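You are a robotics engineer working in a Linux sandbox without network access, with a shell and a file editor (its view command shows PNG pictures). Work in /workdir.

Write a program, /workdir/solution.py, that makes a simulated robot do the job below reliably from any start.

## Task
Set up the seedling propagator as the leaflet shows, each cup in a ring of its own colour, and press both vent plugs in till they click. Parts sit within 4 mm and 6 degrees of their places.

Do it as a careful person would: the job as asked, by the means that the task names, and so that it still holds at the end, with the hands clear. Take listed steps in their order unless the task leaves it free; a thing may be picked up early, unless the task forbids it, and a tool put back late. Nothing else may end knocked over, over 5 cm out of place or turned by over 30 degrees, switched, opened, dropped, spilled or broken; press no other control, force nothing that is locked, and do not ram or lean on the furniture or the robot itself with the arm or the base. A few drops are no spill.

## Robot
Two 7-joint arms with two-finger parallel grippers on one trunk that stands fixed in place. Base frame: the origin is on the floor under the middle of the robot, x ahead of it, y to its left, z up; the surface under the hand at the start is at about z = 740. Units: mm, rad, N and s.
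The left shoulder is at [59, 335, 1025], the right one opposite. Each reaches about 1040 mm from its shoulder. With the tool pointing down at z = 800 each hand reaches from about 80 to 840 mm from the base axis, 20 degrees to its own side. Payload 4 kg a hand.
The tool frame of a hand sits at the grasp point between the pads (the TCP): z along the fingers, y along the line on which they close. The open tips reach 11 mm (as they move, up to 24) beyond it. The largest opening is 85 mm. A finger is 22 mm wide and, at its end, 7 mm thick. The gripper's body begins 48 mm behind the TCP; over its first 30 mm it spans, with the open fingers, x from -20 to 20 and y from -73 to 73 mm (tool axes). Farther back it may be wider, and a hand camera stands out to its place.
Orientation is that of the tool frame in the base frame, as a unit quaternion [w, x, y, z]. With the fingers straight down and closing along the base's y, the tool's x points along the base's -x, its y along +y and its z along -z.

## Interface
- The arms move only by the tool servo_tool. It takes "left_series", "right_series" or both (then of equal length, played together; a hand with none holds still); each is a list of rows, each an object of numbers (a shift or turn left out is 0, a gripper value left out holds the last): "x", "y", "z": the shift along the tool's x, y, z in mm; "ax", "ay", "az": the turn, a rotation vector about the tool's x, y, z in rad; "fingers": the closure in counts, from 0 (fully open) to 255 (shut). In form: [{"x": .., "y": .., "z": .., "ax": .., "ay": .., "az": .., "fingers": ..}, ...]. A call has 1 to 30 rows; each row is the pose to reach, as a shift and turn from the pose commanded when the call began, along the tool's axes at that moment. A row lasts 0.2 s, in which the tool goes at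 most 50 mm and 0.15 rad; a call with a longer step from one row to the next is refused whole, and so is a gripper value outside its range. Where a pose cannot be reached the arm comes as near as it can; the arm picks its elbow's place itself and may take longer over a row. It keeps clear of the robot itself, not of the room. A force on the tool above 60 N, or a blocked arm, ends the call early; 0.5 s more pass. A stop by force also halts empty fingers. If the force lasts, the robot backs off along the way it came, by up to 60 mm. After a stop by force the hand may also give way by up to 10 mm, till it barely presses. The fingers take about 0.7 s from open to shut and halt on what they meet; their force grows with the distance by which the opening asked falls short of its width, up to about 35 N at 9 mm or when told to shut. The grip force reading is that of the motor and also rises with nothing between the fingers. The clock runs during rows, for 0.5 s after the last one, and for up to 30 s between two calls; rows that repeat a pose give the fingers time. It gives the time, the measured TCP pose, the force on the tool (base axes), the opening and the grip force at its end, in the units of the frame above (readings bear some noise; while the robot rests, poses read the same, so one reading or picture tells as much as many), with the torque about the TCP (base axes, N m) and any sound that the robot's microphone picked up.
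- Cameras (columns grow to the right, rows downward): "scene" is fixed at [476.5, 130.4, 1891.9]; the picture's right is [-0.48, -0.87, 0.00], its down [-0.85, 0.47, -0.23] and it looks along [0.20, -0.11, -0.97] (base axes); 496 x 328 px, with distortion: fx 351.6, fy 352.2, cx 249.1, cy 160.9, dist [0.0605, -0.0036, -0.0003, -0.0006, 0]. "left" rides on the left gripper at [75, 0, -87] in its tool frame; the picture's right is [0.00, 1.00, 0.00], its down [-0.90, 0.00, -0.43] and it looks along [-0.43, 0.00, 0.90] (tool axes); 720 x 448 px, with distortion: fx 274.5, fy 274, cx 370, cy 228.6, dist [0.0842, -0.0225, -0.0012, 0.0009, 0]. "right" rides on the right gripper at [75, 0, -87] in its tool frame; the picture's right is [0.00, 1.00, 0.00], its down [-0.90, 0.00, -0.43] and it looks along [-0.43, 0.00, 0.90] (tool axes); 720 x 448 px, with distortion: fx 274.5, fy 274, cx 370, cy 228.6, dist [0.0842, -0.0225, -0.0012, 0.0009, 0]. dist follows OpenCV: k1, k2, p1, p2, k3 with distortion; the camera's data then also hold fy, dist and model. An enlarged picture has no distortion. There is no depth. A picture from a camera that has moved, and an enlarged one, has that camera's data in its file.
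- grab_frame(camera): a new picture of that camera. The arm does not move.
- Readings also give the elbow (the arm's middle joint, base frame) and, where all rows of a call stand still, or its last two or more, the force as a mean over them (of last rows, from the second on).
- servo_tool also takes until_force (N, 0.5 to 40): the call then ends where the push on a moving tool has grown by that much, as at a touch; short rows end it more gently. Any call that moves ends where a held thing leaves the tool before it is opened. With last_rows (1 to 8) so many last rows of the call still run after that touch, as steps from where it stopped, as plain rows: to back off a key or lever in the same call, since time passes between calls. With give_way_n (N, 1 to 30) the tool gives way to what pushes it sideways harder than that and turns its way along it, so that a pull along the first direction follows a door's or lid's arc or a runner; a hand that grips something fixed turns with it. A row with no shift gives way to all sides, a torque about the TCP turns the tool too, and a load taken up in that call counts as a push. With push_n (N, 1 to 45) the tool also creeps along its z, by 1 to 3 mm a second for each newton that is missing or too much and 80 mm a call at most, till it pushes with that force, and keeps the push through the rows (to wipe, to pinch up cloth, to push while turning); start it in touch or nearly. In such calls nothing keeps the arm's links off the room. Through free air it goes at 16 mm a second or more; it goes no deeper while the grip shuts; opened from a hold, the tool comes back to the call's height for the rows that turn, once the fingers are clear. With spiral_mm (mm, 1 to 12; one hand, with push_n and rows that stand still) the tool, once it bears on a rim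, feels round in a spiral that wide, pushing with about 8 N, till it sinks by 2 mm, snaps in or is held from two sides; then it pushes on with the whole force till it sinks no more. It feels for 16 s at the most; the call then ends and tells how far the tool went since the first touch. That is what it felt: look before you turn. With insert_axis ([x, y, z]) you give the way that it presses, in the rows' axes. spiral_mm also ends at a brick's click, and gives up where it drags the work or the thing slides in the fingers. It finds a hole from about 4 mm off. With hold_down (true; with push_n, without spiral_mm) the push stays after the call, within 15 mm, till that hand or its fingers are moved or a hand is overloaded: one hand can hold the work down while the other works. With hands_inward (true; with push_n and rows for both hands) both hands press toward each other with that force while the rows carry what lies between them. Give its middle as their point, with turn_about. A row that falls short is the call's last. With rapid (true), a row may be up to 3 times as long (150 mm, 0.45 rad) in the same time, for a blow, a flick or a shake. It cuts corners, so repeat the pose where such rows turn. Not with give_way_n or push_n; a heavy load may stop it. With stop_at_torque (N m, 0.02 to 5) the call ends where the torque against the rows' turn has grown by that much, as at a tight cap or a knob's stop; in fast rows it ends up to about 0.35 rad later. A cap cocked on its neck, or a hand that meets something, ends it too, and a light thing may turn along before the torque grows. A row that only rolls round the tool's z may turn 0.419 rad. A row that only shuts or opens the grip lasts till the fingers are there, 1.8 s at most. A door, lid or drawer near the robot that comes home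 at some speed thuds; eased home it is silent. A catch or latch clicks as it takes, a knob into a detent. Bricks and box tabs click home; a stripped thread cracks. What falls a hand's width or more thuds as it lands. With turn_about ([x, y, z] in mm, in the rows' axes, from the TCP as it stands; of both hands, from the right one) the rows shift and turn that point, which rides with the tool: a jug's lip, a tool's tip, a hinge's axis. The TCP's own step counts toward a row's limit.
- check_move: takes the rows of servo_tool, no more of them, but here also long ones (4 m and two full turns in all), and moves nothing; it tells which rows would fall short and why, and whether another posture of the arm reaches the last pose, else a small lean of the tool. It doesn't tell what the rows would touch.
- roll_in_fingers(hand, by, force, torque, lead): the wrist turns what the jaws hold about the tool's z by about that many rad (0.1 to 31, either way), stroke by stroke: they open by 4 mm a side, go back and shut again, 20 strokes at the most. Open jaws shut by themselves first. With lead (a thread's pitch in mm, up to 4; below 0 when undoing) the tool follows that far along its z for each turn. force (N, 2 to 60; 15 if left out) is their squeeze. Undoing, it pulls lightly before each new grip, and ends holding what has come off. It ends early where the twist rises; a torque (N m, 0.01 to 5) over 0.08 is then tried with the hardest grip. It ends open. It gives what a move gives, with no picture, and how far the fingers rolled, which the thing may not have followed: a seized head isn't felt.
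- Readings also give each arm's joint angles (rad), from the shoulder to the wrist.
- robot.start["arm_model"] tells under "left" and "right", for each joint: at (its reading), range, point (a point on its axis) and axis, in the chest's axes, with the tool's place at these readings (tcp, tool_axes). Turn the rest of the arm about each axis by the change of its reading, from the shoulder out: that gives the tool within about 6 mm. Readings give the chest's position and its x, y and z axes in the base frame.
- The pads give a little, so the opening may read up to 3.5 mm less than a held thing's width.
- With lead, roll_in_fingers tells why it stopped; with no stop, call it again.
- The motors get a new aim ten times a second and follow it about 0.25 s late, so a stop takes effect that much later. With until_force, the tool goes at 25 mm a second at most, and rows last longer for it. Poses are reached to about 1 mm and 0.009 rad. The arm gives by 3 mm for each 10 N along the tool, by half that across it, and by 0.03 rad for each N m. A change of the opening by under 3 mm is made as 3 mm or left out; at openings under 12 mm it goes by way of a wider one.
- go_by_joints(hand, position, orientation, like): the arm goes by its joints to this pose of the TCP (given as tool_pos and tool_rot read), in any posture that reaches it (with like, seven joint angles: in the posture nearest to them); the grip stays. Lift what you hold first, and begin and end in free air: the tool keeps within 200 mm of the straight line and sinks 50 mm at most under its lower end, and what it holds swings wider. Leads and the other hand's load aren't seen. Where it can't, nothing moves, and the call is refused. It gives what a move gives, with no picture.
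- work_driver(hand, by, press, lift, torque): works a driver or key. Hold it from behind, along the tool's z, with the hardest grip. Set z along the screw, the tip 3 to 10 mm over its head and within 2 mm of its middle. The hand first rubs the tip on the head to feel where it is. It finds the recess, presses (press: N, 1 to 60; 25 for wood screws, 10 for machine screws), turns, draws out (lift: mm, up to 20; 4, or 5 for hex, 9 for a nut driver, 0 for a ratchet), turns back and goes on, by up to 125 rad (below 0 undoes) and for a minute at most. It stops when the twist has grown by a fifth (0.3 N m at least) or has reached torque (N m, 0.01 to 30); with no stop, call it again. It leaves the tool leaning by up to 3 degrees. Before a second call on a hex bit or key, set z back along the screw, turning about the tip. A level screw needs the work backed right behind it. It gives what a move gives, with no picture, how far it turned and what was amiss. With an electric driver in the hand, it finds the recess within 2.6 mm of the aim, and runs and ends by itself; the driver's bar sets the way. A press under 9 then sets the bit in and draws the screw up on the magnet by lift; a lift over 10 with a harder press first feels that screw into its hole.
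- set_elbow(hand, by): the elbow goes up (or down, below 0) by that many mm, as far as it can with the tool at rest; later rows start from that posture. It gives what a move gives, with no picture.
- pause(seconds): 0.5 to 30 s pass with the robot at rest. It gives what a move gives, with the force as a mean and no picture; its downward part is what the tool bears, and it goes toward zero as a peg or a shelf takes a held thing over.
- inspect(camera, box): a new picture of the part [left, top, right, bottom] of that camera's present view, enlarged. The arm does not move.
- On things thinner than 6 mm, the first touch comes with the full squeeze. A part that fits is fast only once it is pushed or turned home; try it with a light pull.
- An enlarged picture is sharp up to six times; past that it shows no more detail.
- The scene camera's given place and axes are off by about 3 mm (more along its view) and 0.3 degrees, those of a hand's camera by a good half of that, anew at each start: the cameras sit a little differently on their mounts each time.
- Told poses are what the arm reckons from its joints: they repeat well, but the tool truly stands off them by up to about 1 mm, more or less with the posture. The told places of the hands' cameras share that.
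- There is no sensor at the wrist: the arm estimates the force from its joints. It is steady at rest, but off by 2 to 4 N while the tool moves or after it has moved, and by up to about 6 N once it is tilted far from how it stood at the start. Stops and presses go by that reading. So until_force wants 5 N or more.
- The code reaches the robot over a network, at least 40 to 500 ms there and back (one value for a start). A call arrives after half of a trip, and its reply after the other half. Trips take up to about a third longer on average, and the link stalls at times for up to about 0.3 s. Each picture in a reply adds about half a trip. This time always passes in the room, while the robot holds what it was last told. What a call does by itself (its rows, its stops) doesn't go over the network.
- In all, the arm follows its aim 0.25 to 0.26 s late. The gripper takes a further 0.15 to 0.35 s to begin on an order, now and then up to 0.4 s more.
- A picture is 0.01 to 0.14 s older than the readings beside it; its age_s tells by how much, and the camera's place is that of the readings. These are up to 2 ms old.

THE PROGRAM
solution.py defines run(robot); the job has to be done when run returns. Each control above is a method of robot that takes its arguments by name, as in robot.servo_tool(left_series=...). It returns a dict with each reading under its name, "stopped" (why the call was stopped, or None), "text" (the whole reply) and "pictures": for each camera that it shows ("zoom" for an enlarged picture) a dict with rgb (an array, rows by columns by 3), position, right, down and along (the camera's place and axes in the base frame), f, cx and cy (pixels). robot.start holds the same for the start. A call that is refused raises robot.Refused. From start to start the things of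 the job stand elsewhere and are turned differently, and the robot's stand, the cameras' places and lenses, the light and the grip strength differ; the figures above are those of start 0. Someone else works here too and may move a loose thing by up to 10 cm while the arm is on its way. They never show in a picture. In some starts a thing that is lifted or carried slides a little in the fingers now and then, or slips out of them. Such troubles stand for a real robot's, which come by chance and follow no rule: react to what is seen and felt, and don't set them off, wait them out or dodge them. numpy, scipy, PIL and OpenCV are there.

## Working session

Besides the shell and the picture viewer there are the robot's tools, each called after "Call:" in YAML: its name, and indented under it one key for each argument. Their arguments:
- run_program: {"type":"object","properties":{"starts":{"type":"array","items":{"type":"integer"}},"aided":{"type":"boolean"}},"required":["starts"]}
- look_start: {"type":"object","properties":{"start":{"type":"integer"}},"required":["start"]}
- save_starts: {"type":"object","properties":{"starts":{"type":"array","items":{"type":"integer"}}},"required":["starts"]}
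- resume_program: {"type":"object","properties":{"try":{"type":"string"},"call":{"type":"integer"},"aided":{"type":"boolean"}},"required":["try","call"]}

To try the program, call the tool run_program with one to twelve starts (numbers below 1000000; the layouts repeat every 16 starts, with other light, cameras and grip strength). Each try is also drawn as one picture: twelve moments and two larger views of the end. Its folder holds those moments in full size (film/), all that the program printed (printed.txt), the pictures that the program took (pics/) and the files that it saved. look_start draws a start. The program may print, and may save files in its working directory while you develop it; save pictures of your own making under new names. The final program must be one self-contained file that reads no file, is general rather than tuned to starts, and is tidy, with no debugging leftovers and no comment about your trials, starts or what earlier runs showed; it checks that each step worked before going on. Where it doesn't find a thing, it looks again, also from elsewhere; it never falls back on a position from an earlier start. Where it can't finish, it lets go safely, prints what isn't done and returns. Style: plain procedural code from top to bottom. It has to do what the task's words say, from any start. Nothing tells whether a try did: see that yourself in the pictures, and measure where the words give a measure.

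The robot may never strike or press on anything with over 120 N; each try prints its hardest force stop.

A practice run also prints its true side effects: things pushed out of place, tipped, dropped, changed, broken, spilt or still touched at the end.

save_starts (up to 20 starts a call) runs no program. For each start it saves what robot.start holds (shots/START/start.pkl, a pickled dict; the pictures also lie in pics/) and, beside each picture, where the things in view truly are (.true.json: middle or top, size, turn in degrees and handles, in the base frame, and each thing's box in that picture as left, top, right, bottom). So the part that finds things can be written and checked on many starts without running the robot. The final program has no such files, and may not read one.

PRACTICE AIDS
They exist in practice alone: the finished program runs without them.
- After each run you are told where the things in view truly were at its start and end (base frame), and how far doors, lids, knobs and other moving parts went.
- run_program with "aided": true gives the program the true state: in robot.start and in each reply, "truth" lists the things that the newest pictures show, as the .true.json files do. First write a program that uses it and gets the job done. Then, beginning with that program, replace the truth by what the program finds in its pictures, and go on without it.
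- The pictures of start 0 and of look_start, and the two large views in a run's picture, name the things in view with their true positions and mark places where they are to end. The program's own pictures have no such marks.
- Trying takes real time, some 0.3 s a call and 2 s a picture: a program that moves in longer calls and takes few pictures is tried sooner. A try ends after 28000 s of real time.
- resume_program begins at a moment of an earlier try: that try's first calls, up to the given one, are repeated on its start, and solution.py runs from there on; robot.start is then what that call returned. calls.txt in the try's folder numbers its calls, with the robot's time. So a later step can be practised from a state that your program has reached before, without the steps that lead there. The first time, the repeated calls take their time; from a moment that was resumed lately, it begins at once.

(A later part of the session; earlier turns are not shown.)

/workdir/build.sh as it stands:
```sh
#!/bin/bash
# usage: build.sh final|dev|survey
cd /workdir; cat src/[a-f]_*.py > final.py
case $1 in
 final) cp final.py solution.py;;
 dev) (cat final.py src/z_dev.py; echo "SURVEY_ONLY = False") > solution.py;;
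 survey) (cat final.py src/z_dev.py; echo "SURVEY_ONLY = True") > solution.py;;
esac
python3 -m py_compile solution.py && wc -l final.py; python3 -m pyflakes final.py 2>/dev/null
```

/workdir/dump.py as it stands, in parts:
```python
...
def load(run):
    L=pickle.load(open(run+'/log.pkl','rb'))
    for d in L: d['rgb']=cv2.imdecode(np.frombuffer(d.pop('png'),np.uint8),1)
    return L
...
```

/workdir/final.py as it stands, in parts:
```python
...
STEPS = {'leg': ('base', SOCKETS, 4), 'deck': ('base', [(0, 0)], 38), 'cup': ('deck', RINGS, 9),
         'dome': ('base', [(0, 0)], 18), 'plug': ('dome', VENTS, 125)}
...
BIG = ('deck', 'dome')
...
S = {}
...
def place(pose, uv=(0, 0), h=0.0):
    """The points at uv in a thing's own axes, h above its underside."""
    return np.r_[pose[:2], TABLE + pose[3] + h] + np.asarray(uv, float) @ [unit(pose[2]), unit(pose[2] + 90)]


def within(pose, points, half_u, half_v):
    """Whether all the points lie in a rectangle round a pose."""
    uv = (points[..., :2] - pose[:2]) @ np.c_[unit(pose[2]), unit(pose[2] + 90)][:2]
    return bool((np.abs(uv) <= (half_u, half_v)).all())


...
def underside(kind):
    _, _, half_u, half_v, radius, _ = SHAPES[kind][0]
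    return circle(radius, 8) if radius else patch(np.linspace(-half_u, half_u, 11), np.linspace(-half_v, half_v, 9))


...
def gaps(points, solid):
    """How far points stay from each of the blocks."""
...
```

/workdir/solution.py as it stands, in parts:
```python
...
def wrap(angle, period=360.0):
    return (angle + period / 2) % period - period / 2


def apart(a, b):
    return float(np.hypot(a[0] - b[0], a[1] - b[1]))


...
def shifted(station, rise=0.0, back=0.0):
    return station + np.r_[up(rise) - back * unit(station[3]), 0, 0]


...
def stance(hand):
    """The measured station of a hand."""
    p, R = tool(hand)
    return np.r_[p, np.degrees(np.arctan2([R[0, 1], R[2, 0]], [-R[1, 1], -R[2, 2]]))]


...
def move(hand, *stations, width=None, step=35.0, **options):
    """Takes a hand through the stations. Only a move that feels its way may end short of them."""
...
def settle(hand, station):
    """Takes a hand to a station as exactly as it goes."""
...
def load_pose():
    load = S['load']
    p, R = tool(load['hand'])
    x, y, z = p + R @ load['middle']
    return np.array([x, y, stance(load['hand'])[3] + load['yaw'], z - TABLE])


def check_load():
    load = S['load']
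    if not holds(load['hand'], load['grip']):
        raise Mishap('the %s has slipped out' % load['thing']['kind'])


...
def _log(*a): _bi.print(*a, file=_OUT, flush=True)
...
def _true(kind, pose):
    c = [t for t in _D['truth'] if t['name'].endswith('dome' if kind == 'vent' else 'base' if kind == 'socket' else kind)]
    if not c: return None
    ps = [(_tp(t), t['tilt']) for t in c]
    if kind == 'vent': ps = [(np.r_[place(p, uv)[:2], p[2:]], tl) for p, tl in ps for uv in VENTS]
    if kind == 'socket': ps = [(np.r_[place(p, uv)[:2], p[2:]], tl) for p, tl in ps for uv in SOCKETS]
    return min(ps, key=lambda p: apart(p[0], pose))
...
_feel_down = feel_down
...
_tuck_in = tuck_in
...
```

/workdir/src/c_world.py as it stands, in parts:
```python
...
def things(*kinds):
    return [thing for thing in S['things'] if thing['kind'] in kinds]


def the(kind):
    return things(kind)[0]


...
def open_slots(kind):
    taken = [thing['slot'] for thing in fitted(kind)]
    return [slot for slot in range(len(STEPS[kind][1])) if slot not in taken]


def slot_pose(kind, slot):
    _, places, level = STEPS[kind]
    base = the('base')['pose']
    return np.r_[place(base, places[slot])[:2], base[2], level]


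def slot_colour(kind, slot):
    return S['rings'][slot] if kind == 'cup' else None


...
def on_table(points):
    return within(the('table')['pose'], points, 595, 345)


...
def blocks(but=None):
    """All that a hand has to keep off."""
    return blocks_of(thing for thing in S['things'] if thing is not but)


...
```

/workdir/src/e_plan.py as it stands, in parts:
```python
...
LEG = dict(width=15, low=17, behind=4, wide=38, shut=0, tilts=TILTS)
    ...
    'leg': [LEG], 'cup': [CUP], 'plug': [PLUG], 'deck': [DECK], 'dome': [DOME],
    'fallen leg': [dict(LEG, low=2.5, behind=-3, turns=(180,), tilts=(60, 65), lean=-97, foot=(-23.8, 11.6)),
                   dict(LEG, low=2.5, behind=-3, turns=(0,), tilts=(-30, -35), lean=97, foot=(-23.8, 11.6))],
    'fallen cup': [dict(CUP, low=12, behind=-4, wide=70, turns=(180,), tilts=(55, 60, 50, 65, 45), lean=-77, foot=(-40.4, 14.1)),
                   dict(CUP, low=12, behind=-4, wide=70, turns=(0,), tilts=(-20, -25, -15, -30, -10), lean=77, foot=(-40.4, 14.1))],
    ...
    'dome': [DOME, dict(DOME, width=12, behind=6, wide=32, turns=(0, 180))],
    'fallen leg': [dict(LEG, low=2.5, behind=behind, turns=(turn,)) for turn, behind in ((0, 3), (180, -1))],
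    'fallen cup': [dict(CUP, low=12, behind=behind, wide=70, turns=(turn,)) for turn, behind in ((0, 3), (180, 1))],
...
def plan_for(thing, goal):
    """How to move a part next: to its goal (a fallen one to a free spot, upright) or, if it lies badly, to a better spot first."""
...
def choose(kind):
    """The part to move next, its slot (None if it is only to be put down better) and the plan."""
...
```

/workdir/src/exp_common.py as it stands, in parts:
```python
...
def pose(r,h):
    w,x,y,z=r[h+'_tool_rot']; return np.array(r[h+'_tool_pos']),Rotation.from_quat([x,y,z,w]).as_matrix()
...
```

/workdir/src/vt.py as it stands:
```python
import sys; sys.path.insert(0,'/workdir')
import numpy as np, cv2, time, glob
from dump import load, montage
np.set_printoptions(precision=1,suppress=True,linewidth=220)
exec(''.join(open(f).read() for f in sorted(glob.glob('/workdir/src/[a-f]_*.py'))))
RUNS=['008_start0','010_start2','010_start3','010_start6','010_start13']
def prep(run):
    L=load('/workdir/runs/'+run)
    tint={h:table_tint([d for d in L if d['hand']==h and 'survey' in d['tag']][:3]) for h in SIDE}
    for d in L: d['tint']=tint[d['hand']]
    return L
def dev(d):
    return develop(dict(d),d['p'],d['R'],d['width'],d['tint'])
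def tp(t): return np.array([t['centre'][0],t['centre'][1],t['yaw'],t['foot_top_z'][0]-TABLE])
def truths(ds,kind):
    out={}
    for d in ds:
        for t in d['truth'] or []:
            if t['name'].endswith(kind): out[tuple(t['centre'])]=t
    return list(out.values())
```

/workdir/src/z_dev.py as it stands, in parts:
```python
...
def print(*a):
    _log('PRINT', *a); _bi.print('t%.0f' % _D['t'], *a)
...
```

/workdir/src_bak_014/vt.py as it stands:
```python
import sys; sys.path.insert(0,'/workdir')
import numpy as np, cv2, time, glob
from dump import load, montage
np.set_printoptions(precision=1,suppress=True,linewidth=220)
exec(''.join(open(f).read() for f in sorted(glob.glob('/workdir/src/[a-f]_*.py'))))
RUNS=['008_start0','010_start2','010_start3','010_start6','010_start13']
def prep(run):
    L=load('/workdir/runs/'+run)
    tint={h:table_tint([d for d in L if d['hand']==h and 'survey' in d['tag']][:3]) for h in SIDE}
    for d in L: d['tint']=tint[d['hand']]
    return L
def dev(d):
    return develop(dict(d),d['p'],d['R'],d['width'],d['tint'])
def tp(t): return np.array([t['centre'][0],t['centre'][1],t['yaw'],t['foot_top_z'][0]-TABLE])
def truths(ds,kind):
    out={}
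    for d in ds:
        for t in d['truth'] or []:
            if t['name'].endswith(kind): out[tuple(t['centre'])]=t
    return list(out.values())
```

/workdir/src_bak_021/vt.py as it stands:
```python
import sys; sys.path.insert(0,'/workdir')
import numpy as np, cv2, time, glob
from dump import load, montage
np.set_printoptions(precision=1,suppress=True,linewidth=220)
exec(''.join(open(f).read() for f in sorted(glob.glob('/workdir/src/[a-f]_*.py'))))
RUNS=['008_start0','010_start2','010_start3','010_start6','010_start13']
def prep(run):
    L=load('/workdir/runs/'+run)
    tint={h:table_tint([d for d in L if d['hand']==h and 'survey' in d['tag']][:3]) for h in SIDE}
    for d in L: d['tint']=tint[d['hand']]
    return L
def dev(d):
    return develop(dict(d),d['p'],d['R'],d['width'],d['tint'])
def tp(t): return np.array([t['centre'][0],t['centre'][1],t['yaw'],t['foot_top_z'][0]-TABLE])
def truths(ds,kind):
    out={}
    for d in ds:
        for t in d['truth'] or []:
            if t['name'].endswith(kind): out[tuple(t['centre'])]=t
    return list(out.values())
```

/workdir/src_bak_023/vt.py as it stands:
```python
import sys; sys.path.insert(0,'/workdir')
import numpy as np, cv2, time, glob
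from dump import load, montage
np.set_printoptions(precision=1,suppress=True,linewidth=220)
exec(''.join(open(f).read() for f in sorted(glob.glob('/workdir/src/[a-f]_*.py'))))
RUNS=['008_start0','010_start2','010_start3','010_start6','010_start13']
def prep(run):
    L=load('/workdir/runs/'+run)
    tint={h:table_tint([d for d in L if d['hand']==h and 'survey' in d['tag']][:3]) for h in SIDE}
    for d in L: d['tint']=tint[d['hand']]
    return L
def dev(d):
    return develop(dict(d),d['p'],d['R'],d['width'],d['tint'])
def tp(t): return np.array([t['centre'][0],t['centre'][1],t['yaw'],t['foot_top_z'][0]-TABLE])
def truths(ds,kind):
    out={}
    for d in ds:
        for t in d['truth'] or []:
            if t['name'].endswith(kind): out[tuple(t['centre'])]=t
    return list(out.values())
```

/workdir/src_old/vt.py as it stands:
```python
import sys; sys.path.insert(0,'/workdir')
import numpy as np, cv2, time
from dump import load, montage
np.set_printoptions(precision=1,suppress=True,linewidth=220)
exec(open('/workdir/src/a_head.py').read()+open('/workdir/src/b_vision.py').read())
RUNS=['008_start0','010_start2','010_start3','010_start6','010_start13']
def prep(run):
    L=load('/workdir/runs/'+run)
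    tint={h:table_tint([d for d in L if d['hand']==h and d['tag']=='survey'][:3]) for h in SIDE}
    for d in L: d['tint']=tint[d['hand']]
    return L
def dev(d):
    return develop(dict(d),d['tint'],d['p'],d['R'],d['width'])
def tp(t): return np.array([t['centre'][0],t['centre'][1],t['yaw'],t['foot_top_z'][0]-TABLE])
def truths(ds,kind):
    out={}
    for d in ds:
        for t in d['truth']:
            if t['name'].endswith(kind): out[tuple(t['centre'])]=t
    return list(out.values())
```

```bash
cd /workdir && cat > src/t9.py <<'E'
exec(open('/workdir/src/vt.py').read())
import pickle,copy
from multiprocessing import Pool
W=pickle.load(open('/workdir/worlds.pkl','rb'))
def whole(k):
    S.update(things=copy.deepcopy(W[k]),rings=['white','red','yellow','white','yellow','red'],tried=[]); out=[]; t0=time.process_time()
    for _ in range(20):
        kind=next((kind for kind in STEPS if open_slots(kind)),None)
        if kind is None: break
        try: th,slot,p=choose(kind)
        except Mishap as e: out.append(kind+' FAIL'); break
        txt='%s%d:%.0f'%(p['hand'][0],p['take'][4],p['effort']); S['tried']=[]
        if kind in BIG: txt=kind+' '+txt
        if slot is None: txt+='%s->%s'%(th['pose'][:3].astype(int).tolist(),p['goal'][:3].astype(int).tolist())
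        th.update(pose=p['goal'],slot=slot); out.append(txt)
    return '%d %s %.0fs'%(k,' '.join(out),time.process_time()-t0)
def fallen(seed):
    rng=np.random.default_rng(seed); k=seed%16; part=('leg','cup')[seed//16%2]; kind='fallen '+part
    S.update(things=copy.deepcopy(W[k]),rings=['white','red','yellow','white','yellow','red'],tried=[])
    done=[('leg',i) for i in range(rng.integers(4) if part=='leg' else 4)]+([('deck',0)]+[('cup',i) for i in range(rng.integers(6))] if part=='cup' else [])
    for kd,slot in done:
        th=[t for t in things(kd) if t['slot'] is None and t['colour']==slot_colour(kd,slot)][0]; th.update(slot=slot,pose=slot_pose(kd,slot))
    th=[t for t in things(part) if t['slot'] is None][0]; base=the('base')['pose']
    for _ in range(200):
        xy=th['pose'][:2]+(base[:2]-th['pose'][:2])*rng.uniform(0,1)+rng.normal(0,70,2); pose=np.r_[xy,rng.uniform(0,360),0]
        if part=='leg' and within(base,pose,130,95): pose[3]=4
        pts=place(pose,underside(kind),1)
        if on_table(pts) and gaps(pts,blocks(th)).min()>0: break
    th.update(kind=kind,pose=pose,colour=None); out=['%s %s'%(part,pose.astype(int).tolist())]; t0=time.process_time(); ok=False
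    for _ in range(3):
        p=plan_for(th,None)
        if p is None: out.append('NONE'); break
        out.append('%s %s>%s e%.0f'%(p['hand'][0],p['take'][3:].astype(int).tolist(),p['put'][3:].astype(int).tolist(),p['effort']))
        if 'lean' in p['grip']: ok=True; break
        th['pose']=p['goal']
    return '%d %s %s %.0fs'%(seed,'OK ' if ok else 'BAD',' | '.join(out),time.process_time()-t0)
if __name__=='__main__':
    f,n={'whole':(whole,16),'fallen':(fallen,48)}[sys.argv[1]]
    for l in Pool(2).imap(f,range(n)): print(l,flush=True)
E
export OMP_NUM_THREADS=1; timeout 250 python3 src/t9.py whole | cut -c1-230; timeout 300 python3 src/t9.py fallen | cut -c1-150
```

```text
0 r50:7 l50:6 l30:9 l35:9 deck r35:1 r35:7 l40:10 r35:8 r35:4 l35:5 r35:5 dome l40:2 l35:2 r35:2 2s
1 r50:7 l50:6 l35:8 l35:9 deck r35:1 r35:5 l40:11 r35:8 r35:4 l35:5 r35:5 dome l40:2 l35:2 r35:2 2s
2 r50:7 l50:5 l35:8 l30:10 deck r40:3 r35:6 l40:9 r40:8 r35:4 l35:6 r35:5 dome l35:1 l35:2 r35:2 1s
3 l30:9 l50:5 l35:8 l25:11 deck r40:4 r35:6 l35:9 r40:8 r35:4 l35:9 r35:5 dome l35:1 l35:2 r35:2 2s
4 r50:6 r35:7 r35:10 r30:10 deck r35:1 r35:7 r45:17 r40:13 r35:4 l35:6 r35:6 dome l55:6 l40:2 r35:2 1s
5 l35:8 l50:6 l35:8 l35:9 deck r35:1 r30:6 l40:9 r35:9 r35:6 l35:7 r35:5 dome l45:6[940, 300, -171]->[660, 322, -90] dome l40:2 l35:2 r35:2 3s
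6 r50:7 l55:9 l35:8 r35:8 deck r40:2 r35:5 r45:16 r35:8 r35:4 r35:7 r35:6 dome l40:3[910, 230, -177]->[722, 187, -60] dome r40:3 r35:2 r35:2 4s
7 r50:7 r35:7 l35:8 r30:9 deck r40:4[910, -482, -162]->[832, -507, -60] deck r35:3 r35:6 l45:14 r40:13 r35:4 r40:9 r35:6 dome l35:2[867, 275, -165]->[712, 272, -30] dome r50:6 l40:3 r35:4 7s
8 r50:6 l55:6 l35:8 r35:8 deck r35:1 r30:6 l40:12 r40:9 r35:4 r40:8 r35:6 dome l40:5[890, 290, -156]->[660, 337, -90] dome l45:3 l35:2 r35:2 3s
9 r55:7 l55:6 l30:9 l35:8 deck r40:2 r35:9 l40:13 r40:13 l35:4 l45:8 r35:5 dome l40:2 l35:2 r35:2 1s
10 l35:7 l45:6 l35:8 l35:9 deck r35:2 l30:8 l35:10 r40:9 l35:4 l35:6 r35:5 dome l35:4[837, 432, -150]->[662, 362, -90] dome l35:1 l35:2 r35:2 3s
11 r50:6 l55:6 l35:8 r35:10 deck r35:1 r30:6 r40:17 r40:9 r35:4 l35:7 r35:6 dome l45:4 l35:2 r35:3 1s
12 r50:7 r35:8 l35:9 r30:9 deck r35:1 r35:5 r35:16 r35:9 r35:4 r35:7 r30:7 dome l55:6 l35:2 r35:2 1s
13 l35:8 l50:6 l35:8 l35:8 deck r40:3 r40:11 l40:13 r40:13 l35:4 l35:7 r35:5 dome l65:8[1027, 402, -174]->[680, 392, -90] dome l35:1 l35:2 r35:2 3s
14 r50:7 l55:7 l35:8 r30:9 deck r35:2 r30:6 l40:11 r40:9 r35:5 l35:6 r35:6 dome l35:3[785, 222, -15]->[692, 235, -60] dome r40:3 l35:2 r35:2 3s
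15 r50:7 l50:6 l35:8 r30:9 deck r35:1 r35:5 l40:10 r35:9 r35:4 l35:5 r30:6 dome l40:2 l35:2 r35:2 1s
0 OK  leg [712, -26, 308, 4] | l [-51, 25]>[80, 25] e47 | l [80, -30]>[9, 67] e2 6s
1 OK  leg [786, -126, 112, 4] | l [-67, 60]>[-94, -37] e9 0s
2 OK  leg [798, 38, 155, 4] | l [-24, 35]>[-25, 35] e4 | l [-25, 60]>[-76, -37] e2 3s
3 OK  leg [596, 91, 33, 0] | l [33, -30]>[-7, 67] e28 5s
4 OK  leg [645, 6, 313, 0] | l [-46, 35]>[-105, 35] e4 | l [-105, -30]>[-18, 67] e2 5s
5 OK  leg [644, 75, 17, 0] | l [17, 35]>[-80, 35] e5 | l [-80, -30]>[-3, 67] e2 5s
6 OK  leg [556, 112, 242, 0] | l [-117, -35]>[-17, 62] e3 0s
7 OK  leg [777, -131, 108, 4] | l [-71, 40]>[0, 40] e16 | l [0, 60]>[75, -37] e2 2s
8 OK  leg [633, 90, 38, 0] | r [38, 35]>[80, 35] e3 | l [80, -30]>[-17, 67] e3 6s
9 OK  leg [838, 42, 9, 4] | l [9, 35]>[80, 35] e9 | l [80, -30]>[1, 67] e2 4s
10 OK  leg [616, 220, 184, 0] | l [4, 60]>[52, -37] e2 0s
11 OK  leg [783, -21, 53, 4] | r [53, 35]>[80, 35] e8 | l [80, -30]>[0, 67] e3 4s
12 BAD leg [815, -77, 125, 4] | NONE 2s
13 OK  leg [850, 36, 29, 4] | r [29, 40]>[80, 40] e8 | l [80, -30]>[2, 67] e2 8s
14 OK  leg [674, 100, 168, 0] | l [-11, 60]>[48, -37] e6 0s
15 BAD leg [649, -76, 205, 0] | NONE 4s
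16 OK  cup [649, -224, 66, 0] | r [66, -20]>[3, 57] e2 0s
17 OK  cup [566, -206, 30, 0] | r [30, -20]>[-2, 57] e0 0s
18 OK  cup [768, -262, 45, 0] | r [45, 35]>[80, 35] e5 | r [80, -20]>[0, 57] e2 8s
19 OK  cup [590, -296, 279, 0] | r [-80, -20]>[0, 57] e2 0s
20 OK  cup [847, -291, 147, 0] | r [-32, 35]>[0, 35] e2 | r [0, 60]>[-1, -17] e1 4s
21 OK  cup [724, -311, 260, 0] | r [-99, -20]>[-2, 57] e3 0s
22 OK  cup [639, -338, 165, 0] | r [-14, 55]>[13, -22] e1 0s
23 BAD cup [864, -310, 245, 0] | NONE 2s
24 OK  cup [772, -389, 295, 0] | r [-64, 35]>[80, 35] e5 | r [80, -20]>[17, 57] e2 9s
25 OK  cup [648, -198, 127, 0] | r [127, 25]>[80, 25] e17 | r [80, -20]>[0, 57] e2 10s
26 OK  cup [680, -113, 199, 0] | r [19, 65]>[0, 65] e10 | r [0, 55]>[12, -22] e0 4s
27 BAD cup [781, -279, 271, 0] | NONE 1s
28 OK  cup [667, -372, 191, 0] | r [11, 25]>[-25, 25] e4 | r [-25, 55]>[-5, -22] e0 5s
29 OK  cup [760, -134, 46, 0] | r [46, 35]>[80, 35] e4 | r [80, -20]>[7, 57] e2 8s
30 OK  cup [550, -417, 84, 0] | r [84, -10]>[-6, 67] e5 0s
31 OK  cup [707, -299, 243, 0] | r [63, 55]>[0, -22] e3 0s
32 OK  leg [609, 111, 216, 0] | l [-143, -30]>[9, 67] e5 0s
33 OK  leg [714, -14, 211, 4] | r [31, 25]>[50, 25] e12 | l [-130, -30]>[1, 67] e3 3s
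34 BAD leg [811, 55, 273, 4] | NONE 1s
35 OK  leg [770, 91, 57, 4] | r [57, 40]>[80, 40] e10 | l [80, -30]>[-4, 67] e2 3s
36 BAD leg [803, -11, 88, 4] | NONE 1s
37 OK  leg [612, 27, 114, 0] | l [-65, 60]>[-85, -37] e4 0s
38 OK  leg [760, 50, 335, 0] | l [-24, 25]>[-105, 25] e10 | l [-105, -30]>[-20, 67] e2 4s
39 OK  leg [799, 90, 338, 0] | l [-21, 35]>[-80, 35] e49 | l [-80, -30]>[-5, 67] e2 5s
40 OK  leg [755, -29, 15, 4] | r [15, 35]>[80, 35] e7 | l [80, -30]>[-17, 67] e3 6s
41 OK  leg [719, 202, 121, 0] | l [-58, 35]>[0, 35] e50 | l [0, 60]>[71, -37] e2 2s
42 OK  leg [696, 325, 33, 0] | l [33, 30]>[80, 30] e5 | l [80, -30]>[5, 67] e2 4s
43 OK  leg [645, 80, 211, 0] | r [31, 60]>[117, -37] e3 0s
44 OK  leg [667, 137, 58, 0] | r [58, 50]>[105, 50] e9 | l [105, -30]>[-8, 67] e4 3s
45 OK  leg [751, 314, 183, 0] | l [3, 60]>[-70, -37] e2 0s
46 OK  leg [631, 57, 336, 0] | l [-23, 35]>[-80, 35] e2 | r [-80, -30]>[27, 67] e3 5s
47 BAD leg [620, 13, 184, 0] | NONE 3s
```

```bash
cd /workdir && python3 - <<'E'
def sub(f,a,b,n=1):
    s=open(f).read(); assert s.count(a)>=1,(f,a); open(f,'w').write(s.replace(a,b,n))
f='src/e_plan.py'
sub(f,"dict(LEG, low=2.5, behind=-3,","dict(LEG, low=2.5, behind=-3, wide=31,",2)
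sub(f,"dict(LEG, low=2.5, behind=behind,","dict(LEG, low=2.5, behind=behind, wide=31,")
sub(f,"wide=70, turns=(","wide=66, turns=(",3)
E
grep -n "wide=" src/e_plan.py | cut -c1-150
cat > src/x_tuck.py <<'E'

def _cups():
    b = [t for t in _D['truth'] if t['name'] == 'cup deck']
    if not b: return {}
    return {(t['name'][:1], t['centre'][0] > b[0]['centre'][0]): (t['yaw'], t['centre'][2]) for t in _D['truth'] if 'seedling' in t['name']}
def _note(tag, before):
    now = _cups(); d = [abs(wrap(now[k][0] - before[k][0])) for k in now if k in before]
    b = _true('base', the('base')['pose'])
    _log('EXP', tag, 'kick', max(d, default=-1), 'n', len(d), 'maxz', max([v[1] for v in now.values()], default=0), 'base', b and b[0])
_lower = lower
def lower(hand, station, kind):
    if kind == 'dome' and not _D.get('tucked'):
        _D['tucked'] = True
        move(hand, shifted(station, stance(hand)[2] - station[2])); move(hand, shifted(station, 24))
        b0 = _true('base', the('base')['pose'])[0]; st = station
        offs = [(0, 0), (2, 0), (-2, 0), (0, 2), (0, -2), (0, 0), (1.5, 1.5), (-1.5, -1.5), (1.5, -1.5), (-1.5, 1.5)]
        for i in range(20):
            b = _true('base', the('base')['pose'])[0]
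            if apart(b, b0) > 1.5 or abs(wrap(b[2] - b0[2], 180)) > 0.5: st = station + np.r_[b[:2] - b0[:2], 0, wrap(b[2] - b0[2], 180), 0]
            off = offs[i % 10]; before = _cups(); spot = st + np.r_[off, 0, 0, 0]
            settle(hand, shifted(spot, 24)); check_load(); t0 = _true('dome', load_pose())
            ok = _tuck_in(hand, spot); short = _feel_down(hand, shifted(spot, -1), 4, 5) if ok else stance(hand)[2] - spot[2]
            t = _true('dome', load_pose())
            move(hand, shifted(stance(hand), spot[2] + 24 - stance(hand)[2]), step=10)
            _note('dome off %s ok %s short %.0f pre %s z %s tilt %s' % (off, ok, short, t0[0][:2] - b[:2], t[0][3], t[1]), before)
        station = st
    _lower(hand, station, kind)
E
./build.sh dev && cat src/x_tuck.py >> solution.py && python3 -m py_compile solution.py
```

```text
9:LEG = dict(width=15, low=17, behind=4, wide=38, shut=0, tilts=TILTS)
10:CUP = dict(width=45, low=35.5, behind=3, wide=63, shut=41, tilts=TILTS)
11:PLUG = dict(width=26, low=6.5, behind=3, wide=46, shut=0, tilts=TILTS)
12:DECK = dict(width=50, low=7.5, behind=2, wide=70, shut=0, tilts=TILTS, turns=(90, 270))
13:DOME = dict(width=60, low=108.5, behind=2, wide=80, shut=0, tilts=TILTS, turns=(90, 270))
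16:    'fallen leg': [dict(LEG, low=2.5, behind=-3, wide=31, turns=(180,), tilts=(60, 65), lean=-97, foot=(-23.8, 11.6)),
17:                   dict(LEG, low=2.5, behind=-3, wide=31, turns=(0,), tilts=(-30, -35), lean=97, foot=(-23.8, 11.6))],
18:    'fallen cup': [dict(CUP, low=12, behind=-4, wide=66, turns=(180,), tilts=(55, 60, 50, 65, 45), lean=-77, foot=(-40.4, 14.1)),
19:                   dict(CUP, low=12, behind=-4, wide=66, turns=(0,), tilts=(-20, -25, -15, -30, -10), lean=77, foot=(-40.4, 14.1))],
23:    'deck': [DECK, dict(DECK, width=6, behind=6, wide=26, turns=(0, 180))],
24:    'dome': [DOME, dict(DOME, width=12, behind=6, wide=32, turns=(0, 180))],
25:    'fallen leg': [dict(LEG, low=2.5, behind=behind, wide=31, turns=(turn,)) for turn, behind in ((0, 3), (180, -1))],
26:    'fallen cup': [dict(CUP, low=12, behind=behind, wide=66, turns=(turn,)) for turn, behind in ((0, 3), (180, 1))],
1193 final.py
```

Call:
run_program:
  starts: [83,85,87,89,92,93,96,111]
  aided: true

```text
start 83: the program ran to its end; ended at 698 s after 373 calls; force stops 0; side effects: none; picture: runs/024_start83/film.png
truly, at the start (base frame, mm): deck leg middle [634.0, 153.0, 762.0], turned -123.0 degrees; deck leg middle [602.0, 363.0, 762.0], turned 19.0 degrees; deck leg middle [647.0, 340.0, 762.0], turned 30.0 degrees; deck leg middle [503.0, 172.0, 762.0], turned -98.0 degrees; cup deck middle [871.0, -390.0, 756.0], turned 46.0 degrees; red seedling cup middle [572.0, -3.0, 782.0], turned -105.0 degrees; white seedling cup middle [563.0, -257.0, 782.0], turned 75.0 degrees; yellow seedling cup middle [619.0, -374.0, 782.0], turned -63.0 degrees; yellow seedling cup middle [736.0, -201.0, 782.0], turned 159.0 degrees; white seedling cup middle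 [633.0, -82.0, 782.0], turned 90.0 degrees; red seedling cup middle [652.0, -193.0, 782.0], turned -27.0 degrees; clear dome middle [790.0, 328.0, 805.0], turned -87.0 degrees; vent plug middle [565.0, 122.0, 749.0], turned -17.0 degrees; vent plug middle [576.0, -125.0, 749.0], turned -119.0 degrees; propagator base middle [773.0, 5.0, 755.0], turned -90.0 degrees
truly, at the end (base frame, mm): deck leg middle [836.0, -95.0, 766.0], turned -154.0 degrees; deck leg middle [712.0, 104.0, 766.0], turned 26.0 degrees; deck leg middle [838.0, 103.0, 766.0], turned 35.0 degrees; deck leg middle [710.0, -93.0, 766.0], turned -101.0 degrees; cup deck middle [774.0, 5.0, 794.0], turned 89.0 degrees; red seedling cup middle [817.0, 69.0, 791.0], turned -143.0 degrees; white seedling cup middle [816.0, 5.0, 791.0], turned 70.0 degrees; yellow seedling cup middle [815.0, -62.0, 791.0], turned 10.0 degrees; yellow seedling cup middle [733.0, 72.0, 791.0], turned 126.0 degrees; white seedling cup middle [733.0, 5.0, 791.0], turned 91.0 degrees; red seedling cup middle [732.0, -60.0, 791.0], turned 12.0 degrees; clear dome middle [775.0, 5.0, 823.0], turned -90.0 degrees; vent plug middle [775.0, 80.0, 874.0], turned -14.0 degrees; vent plug middle [775.0, -70.0, 874.0], turned -121.0 degrees
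t299 Looking again, as there is no free way for the left hand
t387 Looking again, as the cup is not between the fingers
t468 Looking again, as there is no free way for the left hand
t698 The propagator is set up.
t698 calls 373 elbow-wall 162 lens {'l': 1.012, 'r': 1.003} cpu 103

start 85: the program ran to its end; ended at 703 s after 363 calls; force stops 0; side effects: none; picture: runs/024_start85/film.png
truly, at the start (base frame, mm): deck leg middle [573.0, 32.0, 762.0], turned -1.0 degrees; deck leg middle [604.0, 313.0, 762.0], turned -76.0 degrees; deck leg middle [687.0, 441.0, 762.0], turned 138.0 degrees; deck leg middle [628.0, 239.0, 762.0], turned -123.0 degrees; cup deck middle [812.0, -338.0, 756.0], turned -86.0 degrees; red seedling cup middle [652.0, -226.0, 782.0], turned -88.0 degrees; white seedling cup middle [669.0, -303.0, 782.0], turned -144.0 degrees; yellow seedling cup middle [538.0, -261.0, 782.0], turned -127.0 degrees; yellow seedling cup middle [601.0, -458.0, 782.0], turned 156.0 degrees; white seedling cup middle [529.0, -362.0, 782.0], turned 27.0 degrees; red seedling cup middle [606.0, -83.0, 782.0], turned -125.0 degrees; clear dome middle [939.0, 301.0, 805.0], turned -172.0 degrees; vent plug middle [577.0, -181.0, 749.0], turned 75.0 degrees; vent plug middle [712.0, 142.0, 749.0], turned 143.0 degrees; propagator base middle [773.0, -45.0, 755.0], turned -90.0 degrees
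truly, at the end (base frame, mm): deck leg middle [710.0, -144.0, 766.0], turned -38.0 degrees; deck leg middle [835.0, 55.0, 766.0], turned -62.0 degrees; deck leg middle [708.0, 54.0, 766.0], turned 133.0 degrees; deck leg middle [836.0, -143.0, 766.0], turned -164.0 degrees; cup deck middle [773.0, -45.0, 794.0], turned -90.0 degrees; red seedling cup middle [730.0, -111.0, 791.0], turned -51.0 degrees; white seedling cup middle [814.0, -44.0, 791.0], turned -174.0 degrees; yellow seedling cup middle [730.0, 20.0, 791.0], turned -122.0 degrees; yellow seedling cup middle [815.0, -111.0, 791.0], turned -126.0 degrees; white seedling cup middle [730.0, -45.0, 791.0], turned 76.0 degrees; red seedling cup middle [814.0, 23.0, 791.0], turned -165.0 degrees; clear dome middle [772.0, -43.0, 823.0], turned -90.0 degrees; vent plug middle [772.0, -118.0, 874.0], turned 75.0 degrees; vent plug middle [772.0, 32.0, 874.0], turned 137.0 degrees
t290 Looking again, as there is no free way for the left hand
t495 Looking again, as the dome is not between the fingers
t703 The propagator is set up.
t703 calls 363 elbow-wall 124 lens {'l': 0.997, 'r': 1.01} cpu 93

start 87: the program ran to its end; ended at 638 s after 372 calls; force stops 0; side effects: none; picture: runs/024_start87/film.png
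truly, at the start (base frame, mm): deck leg middle [655.0, 290.0, 762.0], turned 28.0 degrees; deck leg middle [592.0, -39.0, 762.0], turned -129.0 degrees; deck leg middle [677.0, -2.0, 762.0], turned -81.0 degrees; deck leg middle [569.0, 153.0, 762.0], turned -140.0 degrees; cup deck middle [908.0, -483.0, 756.0], turned -163.0 degrees; red seedling cup middle [634.0, -153.0, 782.0], turned 150.0 degrees; white seedling cup middle [669.0, -251.0, 782.0], turned 43.0 degrees; yellow seedling cup middle [597.0, -476.0, 782.0], turned 117.0 degrees; yellow seedling cup middle [767.0, -292.0, 782.0], turned -1.0 degrees; white seedling cup middle [621.0, -353.0, 782.0], turned -61.0 degrees; red seedling cup middle [701.0, -388.0, 782.0], turned -132.0 degrees; clear dome middle [867.0, 274.0, 805.0], turned 15.0 degrees; vent plug middle [706.0, 74.0, 749.0], turned 66.0 degrees; vent plug middle [699.0, 122.0, 749.0], turned -1.0 degrees
truly, at the end (base frame, mm): deck leg middle [760.0, 3.0, 766.0], turned 39.0 degrees; deck leg middle [760.0, -194.0, 766.0], turned -106.0 degrees; deck leg middle [886.0, 3.0, 766.0], turned -131.0 degrees; cup deck middle [824.0, -95.0, 794.0], turned 90.0 degrees; red seedling cup middle [866.0, -29.0, 791.0], turned 148.0 degrees; white seedling cup middle [781.0, -95.0, 791.0], turned 53.0 degrees; yellow seedling cup middle [866.0, -161.0, 791.0], turned 172.0 degrees; yellow seedling cup middle [782.0, -29.0, 791.0], turned -25.0 degrees; white seedling cup middle [866.0, -95.0, 791.0], turned -51.0 degrees; red seedling cup middle [780.0, -162.0, 791.0], turned -84.0 degrees; clear dome middle [821.0, -95.0, 823.0], turned -90.0 degrees; vent plug middle [821.0, -170.0, 874.0], turned 57.0 degrees; vent plug middle [822.0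, -20.0, 874.0], turned 12.0 degrees
t638 The propagator is set up.
t638 calls 372 elbow-wall 115 lens {'l': 1.004, 'r': 1.001} cpu 69

start 89: the program ran to its end; ended at 268 s after 142 calls; force stops 0; side effects: none; picture: runs/024_start89/film.png
truly, at the start (base frame, mm): deck leg middle [671.0, 174.0, 762.0], turned 106.0 degrees; deck leg middle [679.0, 300.0, 762.0], turned 83.0 degrees; deck leg middle [632.0, 215.0, 762.0], turned -4.0 degrees; deck leg middle [582.0, 97.0, 762.0], turned -132.0 degrees; cup deck middle [872.0, -285.0, 756.0], turned -102.0 degrees; red seedling cup middle [716.0, -384.0, 782.0], turned -55.0 degrees; white seedling cup middle [651.0, 87.0, 782.0], turned -62.0 degrees; yellow seedling cup middle [608.0, -384.0, 782.0], turned 7.0 degrees; yellow seedling cup middle [715.0, -263.0, 782.0], turned -38.0 degrees; white seedling cup middle [615.0, -245.0, 782.0], turned -89.0 degrees; red seedling cup middle [641.0, -50.0, 782.0], turned -178.0 degrees; clear dome middle [835.0, 325.0, 805.0], turned 75.0 degrees; vent plug middle [604.0, 12.0, 749.0], turned -16.0 degrees; vent plug middle [674.0, -166.0, 749.0], turned 166.0 degrees; propagator base middle [823.0, 5.0, 755.0], turned -90.0 degrees
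truly, at the end (base frame, mm): deck leg middle [887.0, -93.0, 766.0], turned 74.0 degrees; deck leg middle [760.0, 104.0, 766.0], turned 89.0 degrees; deck leg middle [886.0, 105.0, 766.0], turned 2.0 degrees; deck leg middle [761.0, -94.0, 766.0], turned -119.0 degrees; cup deck middle [823.0, 6.0, 794.0], turned -90.0 degrees; red seedling cup middle [716.0, -384.0, 782.0], turned -55.0 degrees; white seedling cup middle [651.0, 87.0, 782.0], turned -62.0 degrees; yellow seedling cup middle [608.0, -384.0, 782.0], turned 7.0 degrees; yellow seedling cup middle [715.0, -263.0, 782.0], turned -38.0 degrees; white seedling cup middle [866.0, 6.0, 791.0], turned -87.0 degrees; red seedling cup middle [641.0, -50.0, 782.0], turned -178.0 degrees; clear dome middle [835.0, 325.0, 805.0], turned 75.0 degrees; vent plug middle [604.0, 12.0, 749.0], turned -16.0 degrees; vent plug middle [674.0, -166.0, 749.0], turned 166.0 degrees; propagator base middle [823.0, 5.0, 755.0], turned -90.0 degrees; leaflet middle [1087.0, 76.0, 873.0], turned -86.0 degrees
t263 Looking again, as there is no free way for the right hand
t266 Looking again, as there is no free way for the right hand
t268 Looking again, as there is no free way for the right hand
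t268 Looking again, as there is no free way for the right hand
t268 Looking again, as there is no free way for the right hand
t268 Looking again, as there is no free way for the right hand
t268 Looking again, as there is no free way for the right hand
t268 Looking again, as there is no free way for the right hand
t268 Looking again, as there is no free way for the right hand
t268 Looking again, as there is no free way for the right hand
t268 Looking again, as there is no free way for the right hand
t268 Stopped, as there is no free way for the right hand
t268 Not done: 5 cup(s) not fitted, 1 dome(s) not fitted, 2 plug(s) not fitted
t268 calls 142 elbow-wall 162 lens {'l': 0.999, 'r': 0.996} cpu 40

start 92: the program ran to its end; ended at 739 s after 331 calls; force stops 0; side effects: none; picture: runs/024_start92/film.png
truly, at the start (base frame, mm): deck leg middle [531.0, -295.0, 762.0], turned 166.0 degrees; deck leg middle [547.0, 242.0, 762.0], turned 11.0 degrees; deck leg middle [599.0, 127.0, 762.0], turned 166.0 degrees; deck leg middle [624.0, 308.0, 762.0], turned 117.0 degrees; cup deck middle [813.0, -420.0, 756.0], turned -90.0 degrees; red seedling cup middle [615.0, -364.0, 782.0], turned -13.0 degrees; white seedling cup middle [544.0, -585.0, 782.0], turned -84.0 degrees; yellow seedling cup middle [677.0, -562.0, 782.0], turned -57.0 degrees; yellow seedling cup middle [627.0, -469.0, 782.0], turned 6.0 degrees; white seedling cup middle [627.0, -279.0, 782.0], turned -143.0 degrees; red seedling cup middle [533.0, -367.0, 782.0], turned 147.0 degrees; clear dome middle [805.0, 226.0, 805.0], turned -95.0 degrees; vent plug middle [563.0, -208.0, 749.0], turned 114.0 degrees; vent plug middle [610.0, 31.0, 749.0], turned 82.0 degrees
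truly, at the end (base frame, mm): deck leg middle [709.0, -243.0, 766.0], turned -170.0 degrees; deck leg middle [834.0, -45.0, 766.0], turned 15.0 degrees; deck leg middle [835.0, -243.0, 766.0], turned 141.0 degrees; deck leg middle [708.0, -45.0, 766.0], turned 132.0 degrees; cup deck middle [772.0, -143.0, 794.0], turned -90.0 degrees; red seedling cup middle [815.0, -77.0, 791.0], turned -42.0 degrees; white seedling cup middle [731.0, -143.0, 791.0], turned -44.0 degrees; yellow seedling cup middle [814.0, -208.0, 791.0], turned 31.0 degrees; yellow seedling cup middle [731.0, -77.0, 791.0], turned -22.0 degrees; white seedling cup middle [816.0, -143.0, 791.0], turned -135.0 degrees; red seedling cup middle [731.0, -209.0, 791.0], turned -164.0 degrees; clear dome middle [772.0, -145.0, 823.0], turned -89.0 degrees; vent plug middle [773.0, -220.0, 874.0], turned 109.0 degrees; vent plug middle [771.0, -70.0, 874.0], turned 81.0 degrees
t739 The propagator is set up.
t739 calls 331 elbow-wall 162 lens {'l': 1.009, 'r': 1.008} cpu 59

start 93: the program ran to its end; ended at 604 s after 343 calls; force stops 0; side effects: none; picture: runs/024_start93/film.png
truly, at the start (base frame, mm): deck leg middle [581.0, -5.0, 762.0], turned -151.0 degrees; deck leg middle [659.0, 292.0, 762.0], turned 83.0 degrees; deck leg middle [651.0, 478.0, 762.0], turned -79.0 degrees; deck leg middle [742.0, 295.0, 762.0], turned 111.0 degrees; cup deck middle [881.0, -226.0, 756.0], turned -85.0 degrees; red seedling cup middle [665.0, -116.0, 782.0], turned -83.0 degrees; white seedling cup middle [627.0, 98.0, 782.0], turned -27.0 degrees; yellow seedling cup middle [722.0, -439.0, 782.0], turned -180.0 degrees; yellow seedling cup middle [661.0, -206.0, 782.0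], turned 21.0 degrees; white seedling cup middle [601.0, -299.0, 782.0], turned -27.0 degrees; red seedling cup middle [718.0, -304.0, 782.0], turned -144.0 degrees; clear dome middle [1026.0, 402.0, 805.0], turned -174.0 degrees; vent plug middle [587.0, -231.0, 749.0], turned 126.0 degrees; vent plug middle [594.0, 208.0, 749.0], turned 35.0 degrees
truly, at the end (base frame, mm): deck leg middle [886.0, -43.0, 766.0], turned -165.0 degrees; deck leg middle [761.0, -43.0, 766.0], turned 80.0 degrees; deck leg middle [760.0, 155.0, 766.0], turned -85.0 degrees; deck leg middle [886.0, 155.0, 766.0], turned 123.0 degrees; cup deck middle [824.0, 56.0, 794.0], turned -90.0 degrees; red seedling cup middle [867.0, 122.0, 791.0], turned -93.0 degrees; white seedling cup middle [866.0, 57.0, 791.0], turned -5.0 degrees; yellow seedling cup middle [867.0, -9.0, 791.0], turned -141.0 degrees; yellow seedling cup middle [783.0, 122.0, 791.0], turned 15.0 degrees; white seedling cup middle [783.0, 57.0, 791.0], turned -5.0 degrees; red seedling cup middle [781.0, -9.0, 791.0], turned -103.0 degrees; clear dome middle [825.0, 54.0, 823.0], turned -90.0 degrees; vent plug middle [825.0, -21.0, 874.0], turned 137.0 degrees; vent plug middle [824.0, 129.0, 874.0], turned 34.0 degrees
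t604 The propagator is set up.
t604 calls 343 elbow-wall 133 lens {'l': 1.013, 'r': 1.002} cpu 63

start 96: the program ran to its end; ended at 635 s after 320 calls; force stops 0; side effects: none; picture: runs/024_start96/film.png
truly, at the start (base frame, mm): deck leg middle [535.0, -5.0, 762.0], turned -88.0 degrees; deck leg middle [555.0, 201.0, 762.0], turned -133.0 degrees; deck leg middle [564.0, 299.0, 762.0], turned -104.0 degrees; deck leg middle [572.0, 421.0, 762.0], turned -180.0 degrees; cup deck middle [803.0, -324.0, 756.0], turned -87.0 degrees; red seedling cup middle [597.0, -274.0, 782.0], turned -106.0 degrees; white seedling cup middle [605.0, -71.0, 782.0], turned -7.0 degrees; yellow seedling cup middle [654.0, -455.0, 782.0], turned -37.0 degrees; yellow seedling cup middle [616.0, 3.0, 782.0], turned 62.0 degrees; white seedling cup middle [608.0, -201.0, 782.0], turned 110.0 degrees; red seedling cup middle [647.0, -350.0, 782.0], turned 90.0 degrees; clear dome middle [763.0, 273.0, 805.0], turned -96.0 degrees; vent plug middle [541.0, -169.0, 749.0], turned 12.0 degrees; vent plug middle [570.0, 104.0, 749.0], turned 96.0 degrees; propagator base middle [773.0, -45.0, 755.0], turned -90.0 degrees
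truly, at the end (base frame, mm): deck leg middle [708.0, -144.0, 766.0], turned -124.0 degrees; deck leg middle [834.0, -144.0, 766.0], turned -139.0 degrees; deck leg middle [834.0, 54.0, 766.0], turned -106.0 degrees; deck leg middle [708.0, 54.0, 766.0], turned 179.0 degrees; cup deck middle [770.0, -44.0, 794.0], turned -90.0 degrees; red seedling cup middle [812.0, 21.0, 791.0], turned -171.0 degrees; white seedling cup middle [813.0, -44.0, 791.0], turned -31.0 degrees; yellow seedling cup middle [812.0, -111.0, 791.0], turned 38.0 degrees; yellow seedling cup middle [728.0, 21.0, 791.0], turned 48.0 degrees; white seedling cup middle [728.0, -44.0, 791.0], turned 121.0 degrees; red seedling cup middle [729.0, -110.0, 791.0], turned 139.0 degrees; clear dome middle [772.0, -48.0, 823.0], turned -90.0 degrees; vent plug middle [772.0, -123.0, 874.0], turned 9.0 degrees; vent plug middle [772.0, 27.0, 874.0], turned 96.0 degrees
t317 Looking again, as there is no free way for the left hand
t635 The propagator is set up.
t635 calls 320 elbow-wall 213 lens {'l': 1.004, 'r': 0.993} cpu 74

start 111: the program ran to its end; ended at 279 s after 141 calls; force stops 0; side effects: none; picture: runs/024_start111/film.png
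truly, at the start (base frame, mm): deck leg middle [661.0, 330.0, 762.0], turned 168.0 degrees; deck leg middle [624.0, 85.0, 762.0], turned 66.0 degrees; deck leg middle [646.0, 137.0, 762.0], turned 72.0 degrees; deck leg middle [541.0, 123.0, 762.0], turned 127.0 degrees; cup deck middle [829.0, -325.0, 756.0], turned -88.0 degrees; red seedling cup middle [534.0, -345.0, 782.0], turned -56.0 degrees; white seedling cup middle [626.0, -491.0, 782.0], turned -141.0 degrees; yellow seedling cup middle [671.0, -410.0, 782.0], turned 50.0 degrees; yellow seedling cup middle [610.0, -39.0, 782.0], turned 56.0 degrees; white seedling cup middle [655.0, -245.0, 782.0], turned -103.0 degrees; red seedling cup middle [599.0, -150.0, 782.0], turned -117.0 degrees; clear dome middle [817.0, 305.0, 805.0], turned -90.0 degrees; vent plug middle [539.0, 255.0, 749.0], turned 79.0 degrees; vent plug middle [597.0, -216.0, 749.0], turned -2.0 degrees; propagator base middle [773.0, -45.0, 755.0], turned -90.0 degrees
truly, at the end (base frame, mm): deck leg middle [705.0, 53.0, 766.0], turned 177.0 degrees; deck leg middle [712.0, -147.0, 769.0], turned 85.0 degrees; deck leg middle [831.0, 53.0, 766.0], turned 51.0 degrees; deck leg middle [833.0, -144.0, 766.0], turned 78.0 degrees; cup deck middle [829.0, -325.0, 756.0], turned -88.0 degrees; red seedling cup middle [534.0, -345.0, 782.0], turned -56.0 degrees; white seedling cup middle [626.0, -491.0, 782.0], turned -141.0 degrees; yellow seedling cup middle [671.0, -410.0, 782.0], turned 50.0 degrees; yellow seedling cup middle [610.0, -39.0, 782.0], turned 56.0 degrees; white seedling cup middle [655.0, -245.0, 782.0], turned -103.0 degrees; red seedling cup middle [599.0, -150.0, 782.0], turned -117.0 degrees; clear dome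 middle [817.0, 305.0, 805.0], turned -90.0 degrees; vent plug middle [539.0, 255.0, 749.0], turned 79.0 degrees; vent plug middle [597.0, -216.0, 749.0], turned -2.0 degrees; propagator base middle [769.0, -46.0, 755.0], turned -90.0 degrees; leaflet middle [1053.0, 27.0, 873.0], turned -95.0 degrees
t182 Looking again, as the left hand did not get through: it fell short
t253 Looking again, as something is in the way of the leg
t254 Setting the part down where it is: the left hand did not get through: it fell short
t259 Looking again, as the left hand did not get through: it fell short
t262 Looking again, as the left hand did not get through: it fell short
t264 Looking again, as the left hand did not get through: it fell short
t266 Looking again, as the left hand did not get through: it fell short
t268 Looking again, as the left hand did not get through: it fell short
t270 Looking again, as the left hand did not get through: it fell short
t272 Looking again, as the left hand did not get through: it fell short
t275 Looking again, as the left hand did not get through: it fell short
t277 Looking again, as the left hand did not get through: it fell short
t279 Stopped, as the left hand did not get through: it fell short
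t279 Not done: 1 leg(s) not fitted, 1 deck(s) not fitted, 6 cup(s) not fitted, 1 dome(s) not fitted, 2 plug(s) not fitted
t279 calls 141 elbow-wall 273 lens {'l': 1.003, 'r': 0.987} cpu 49 deck leg TILT 21 at [712.0, -147.0, 769.0]
```

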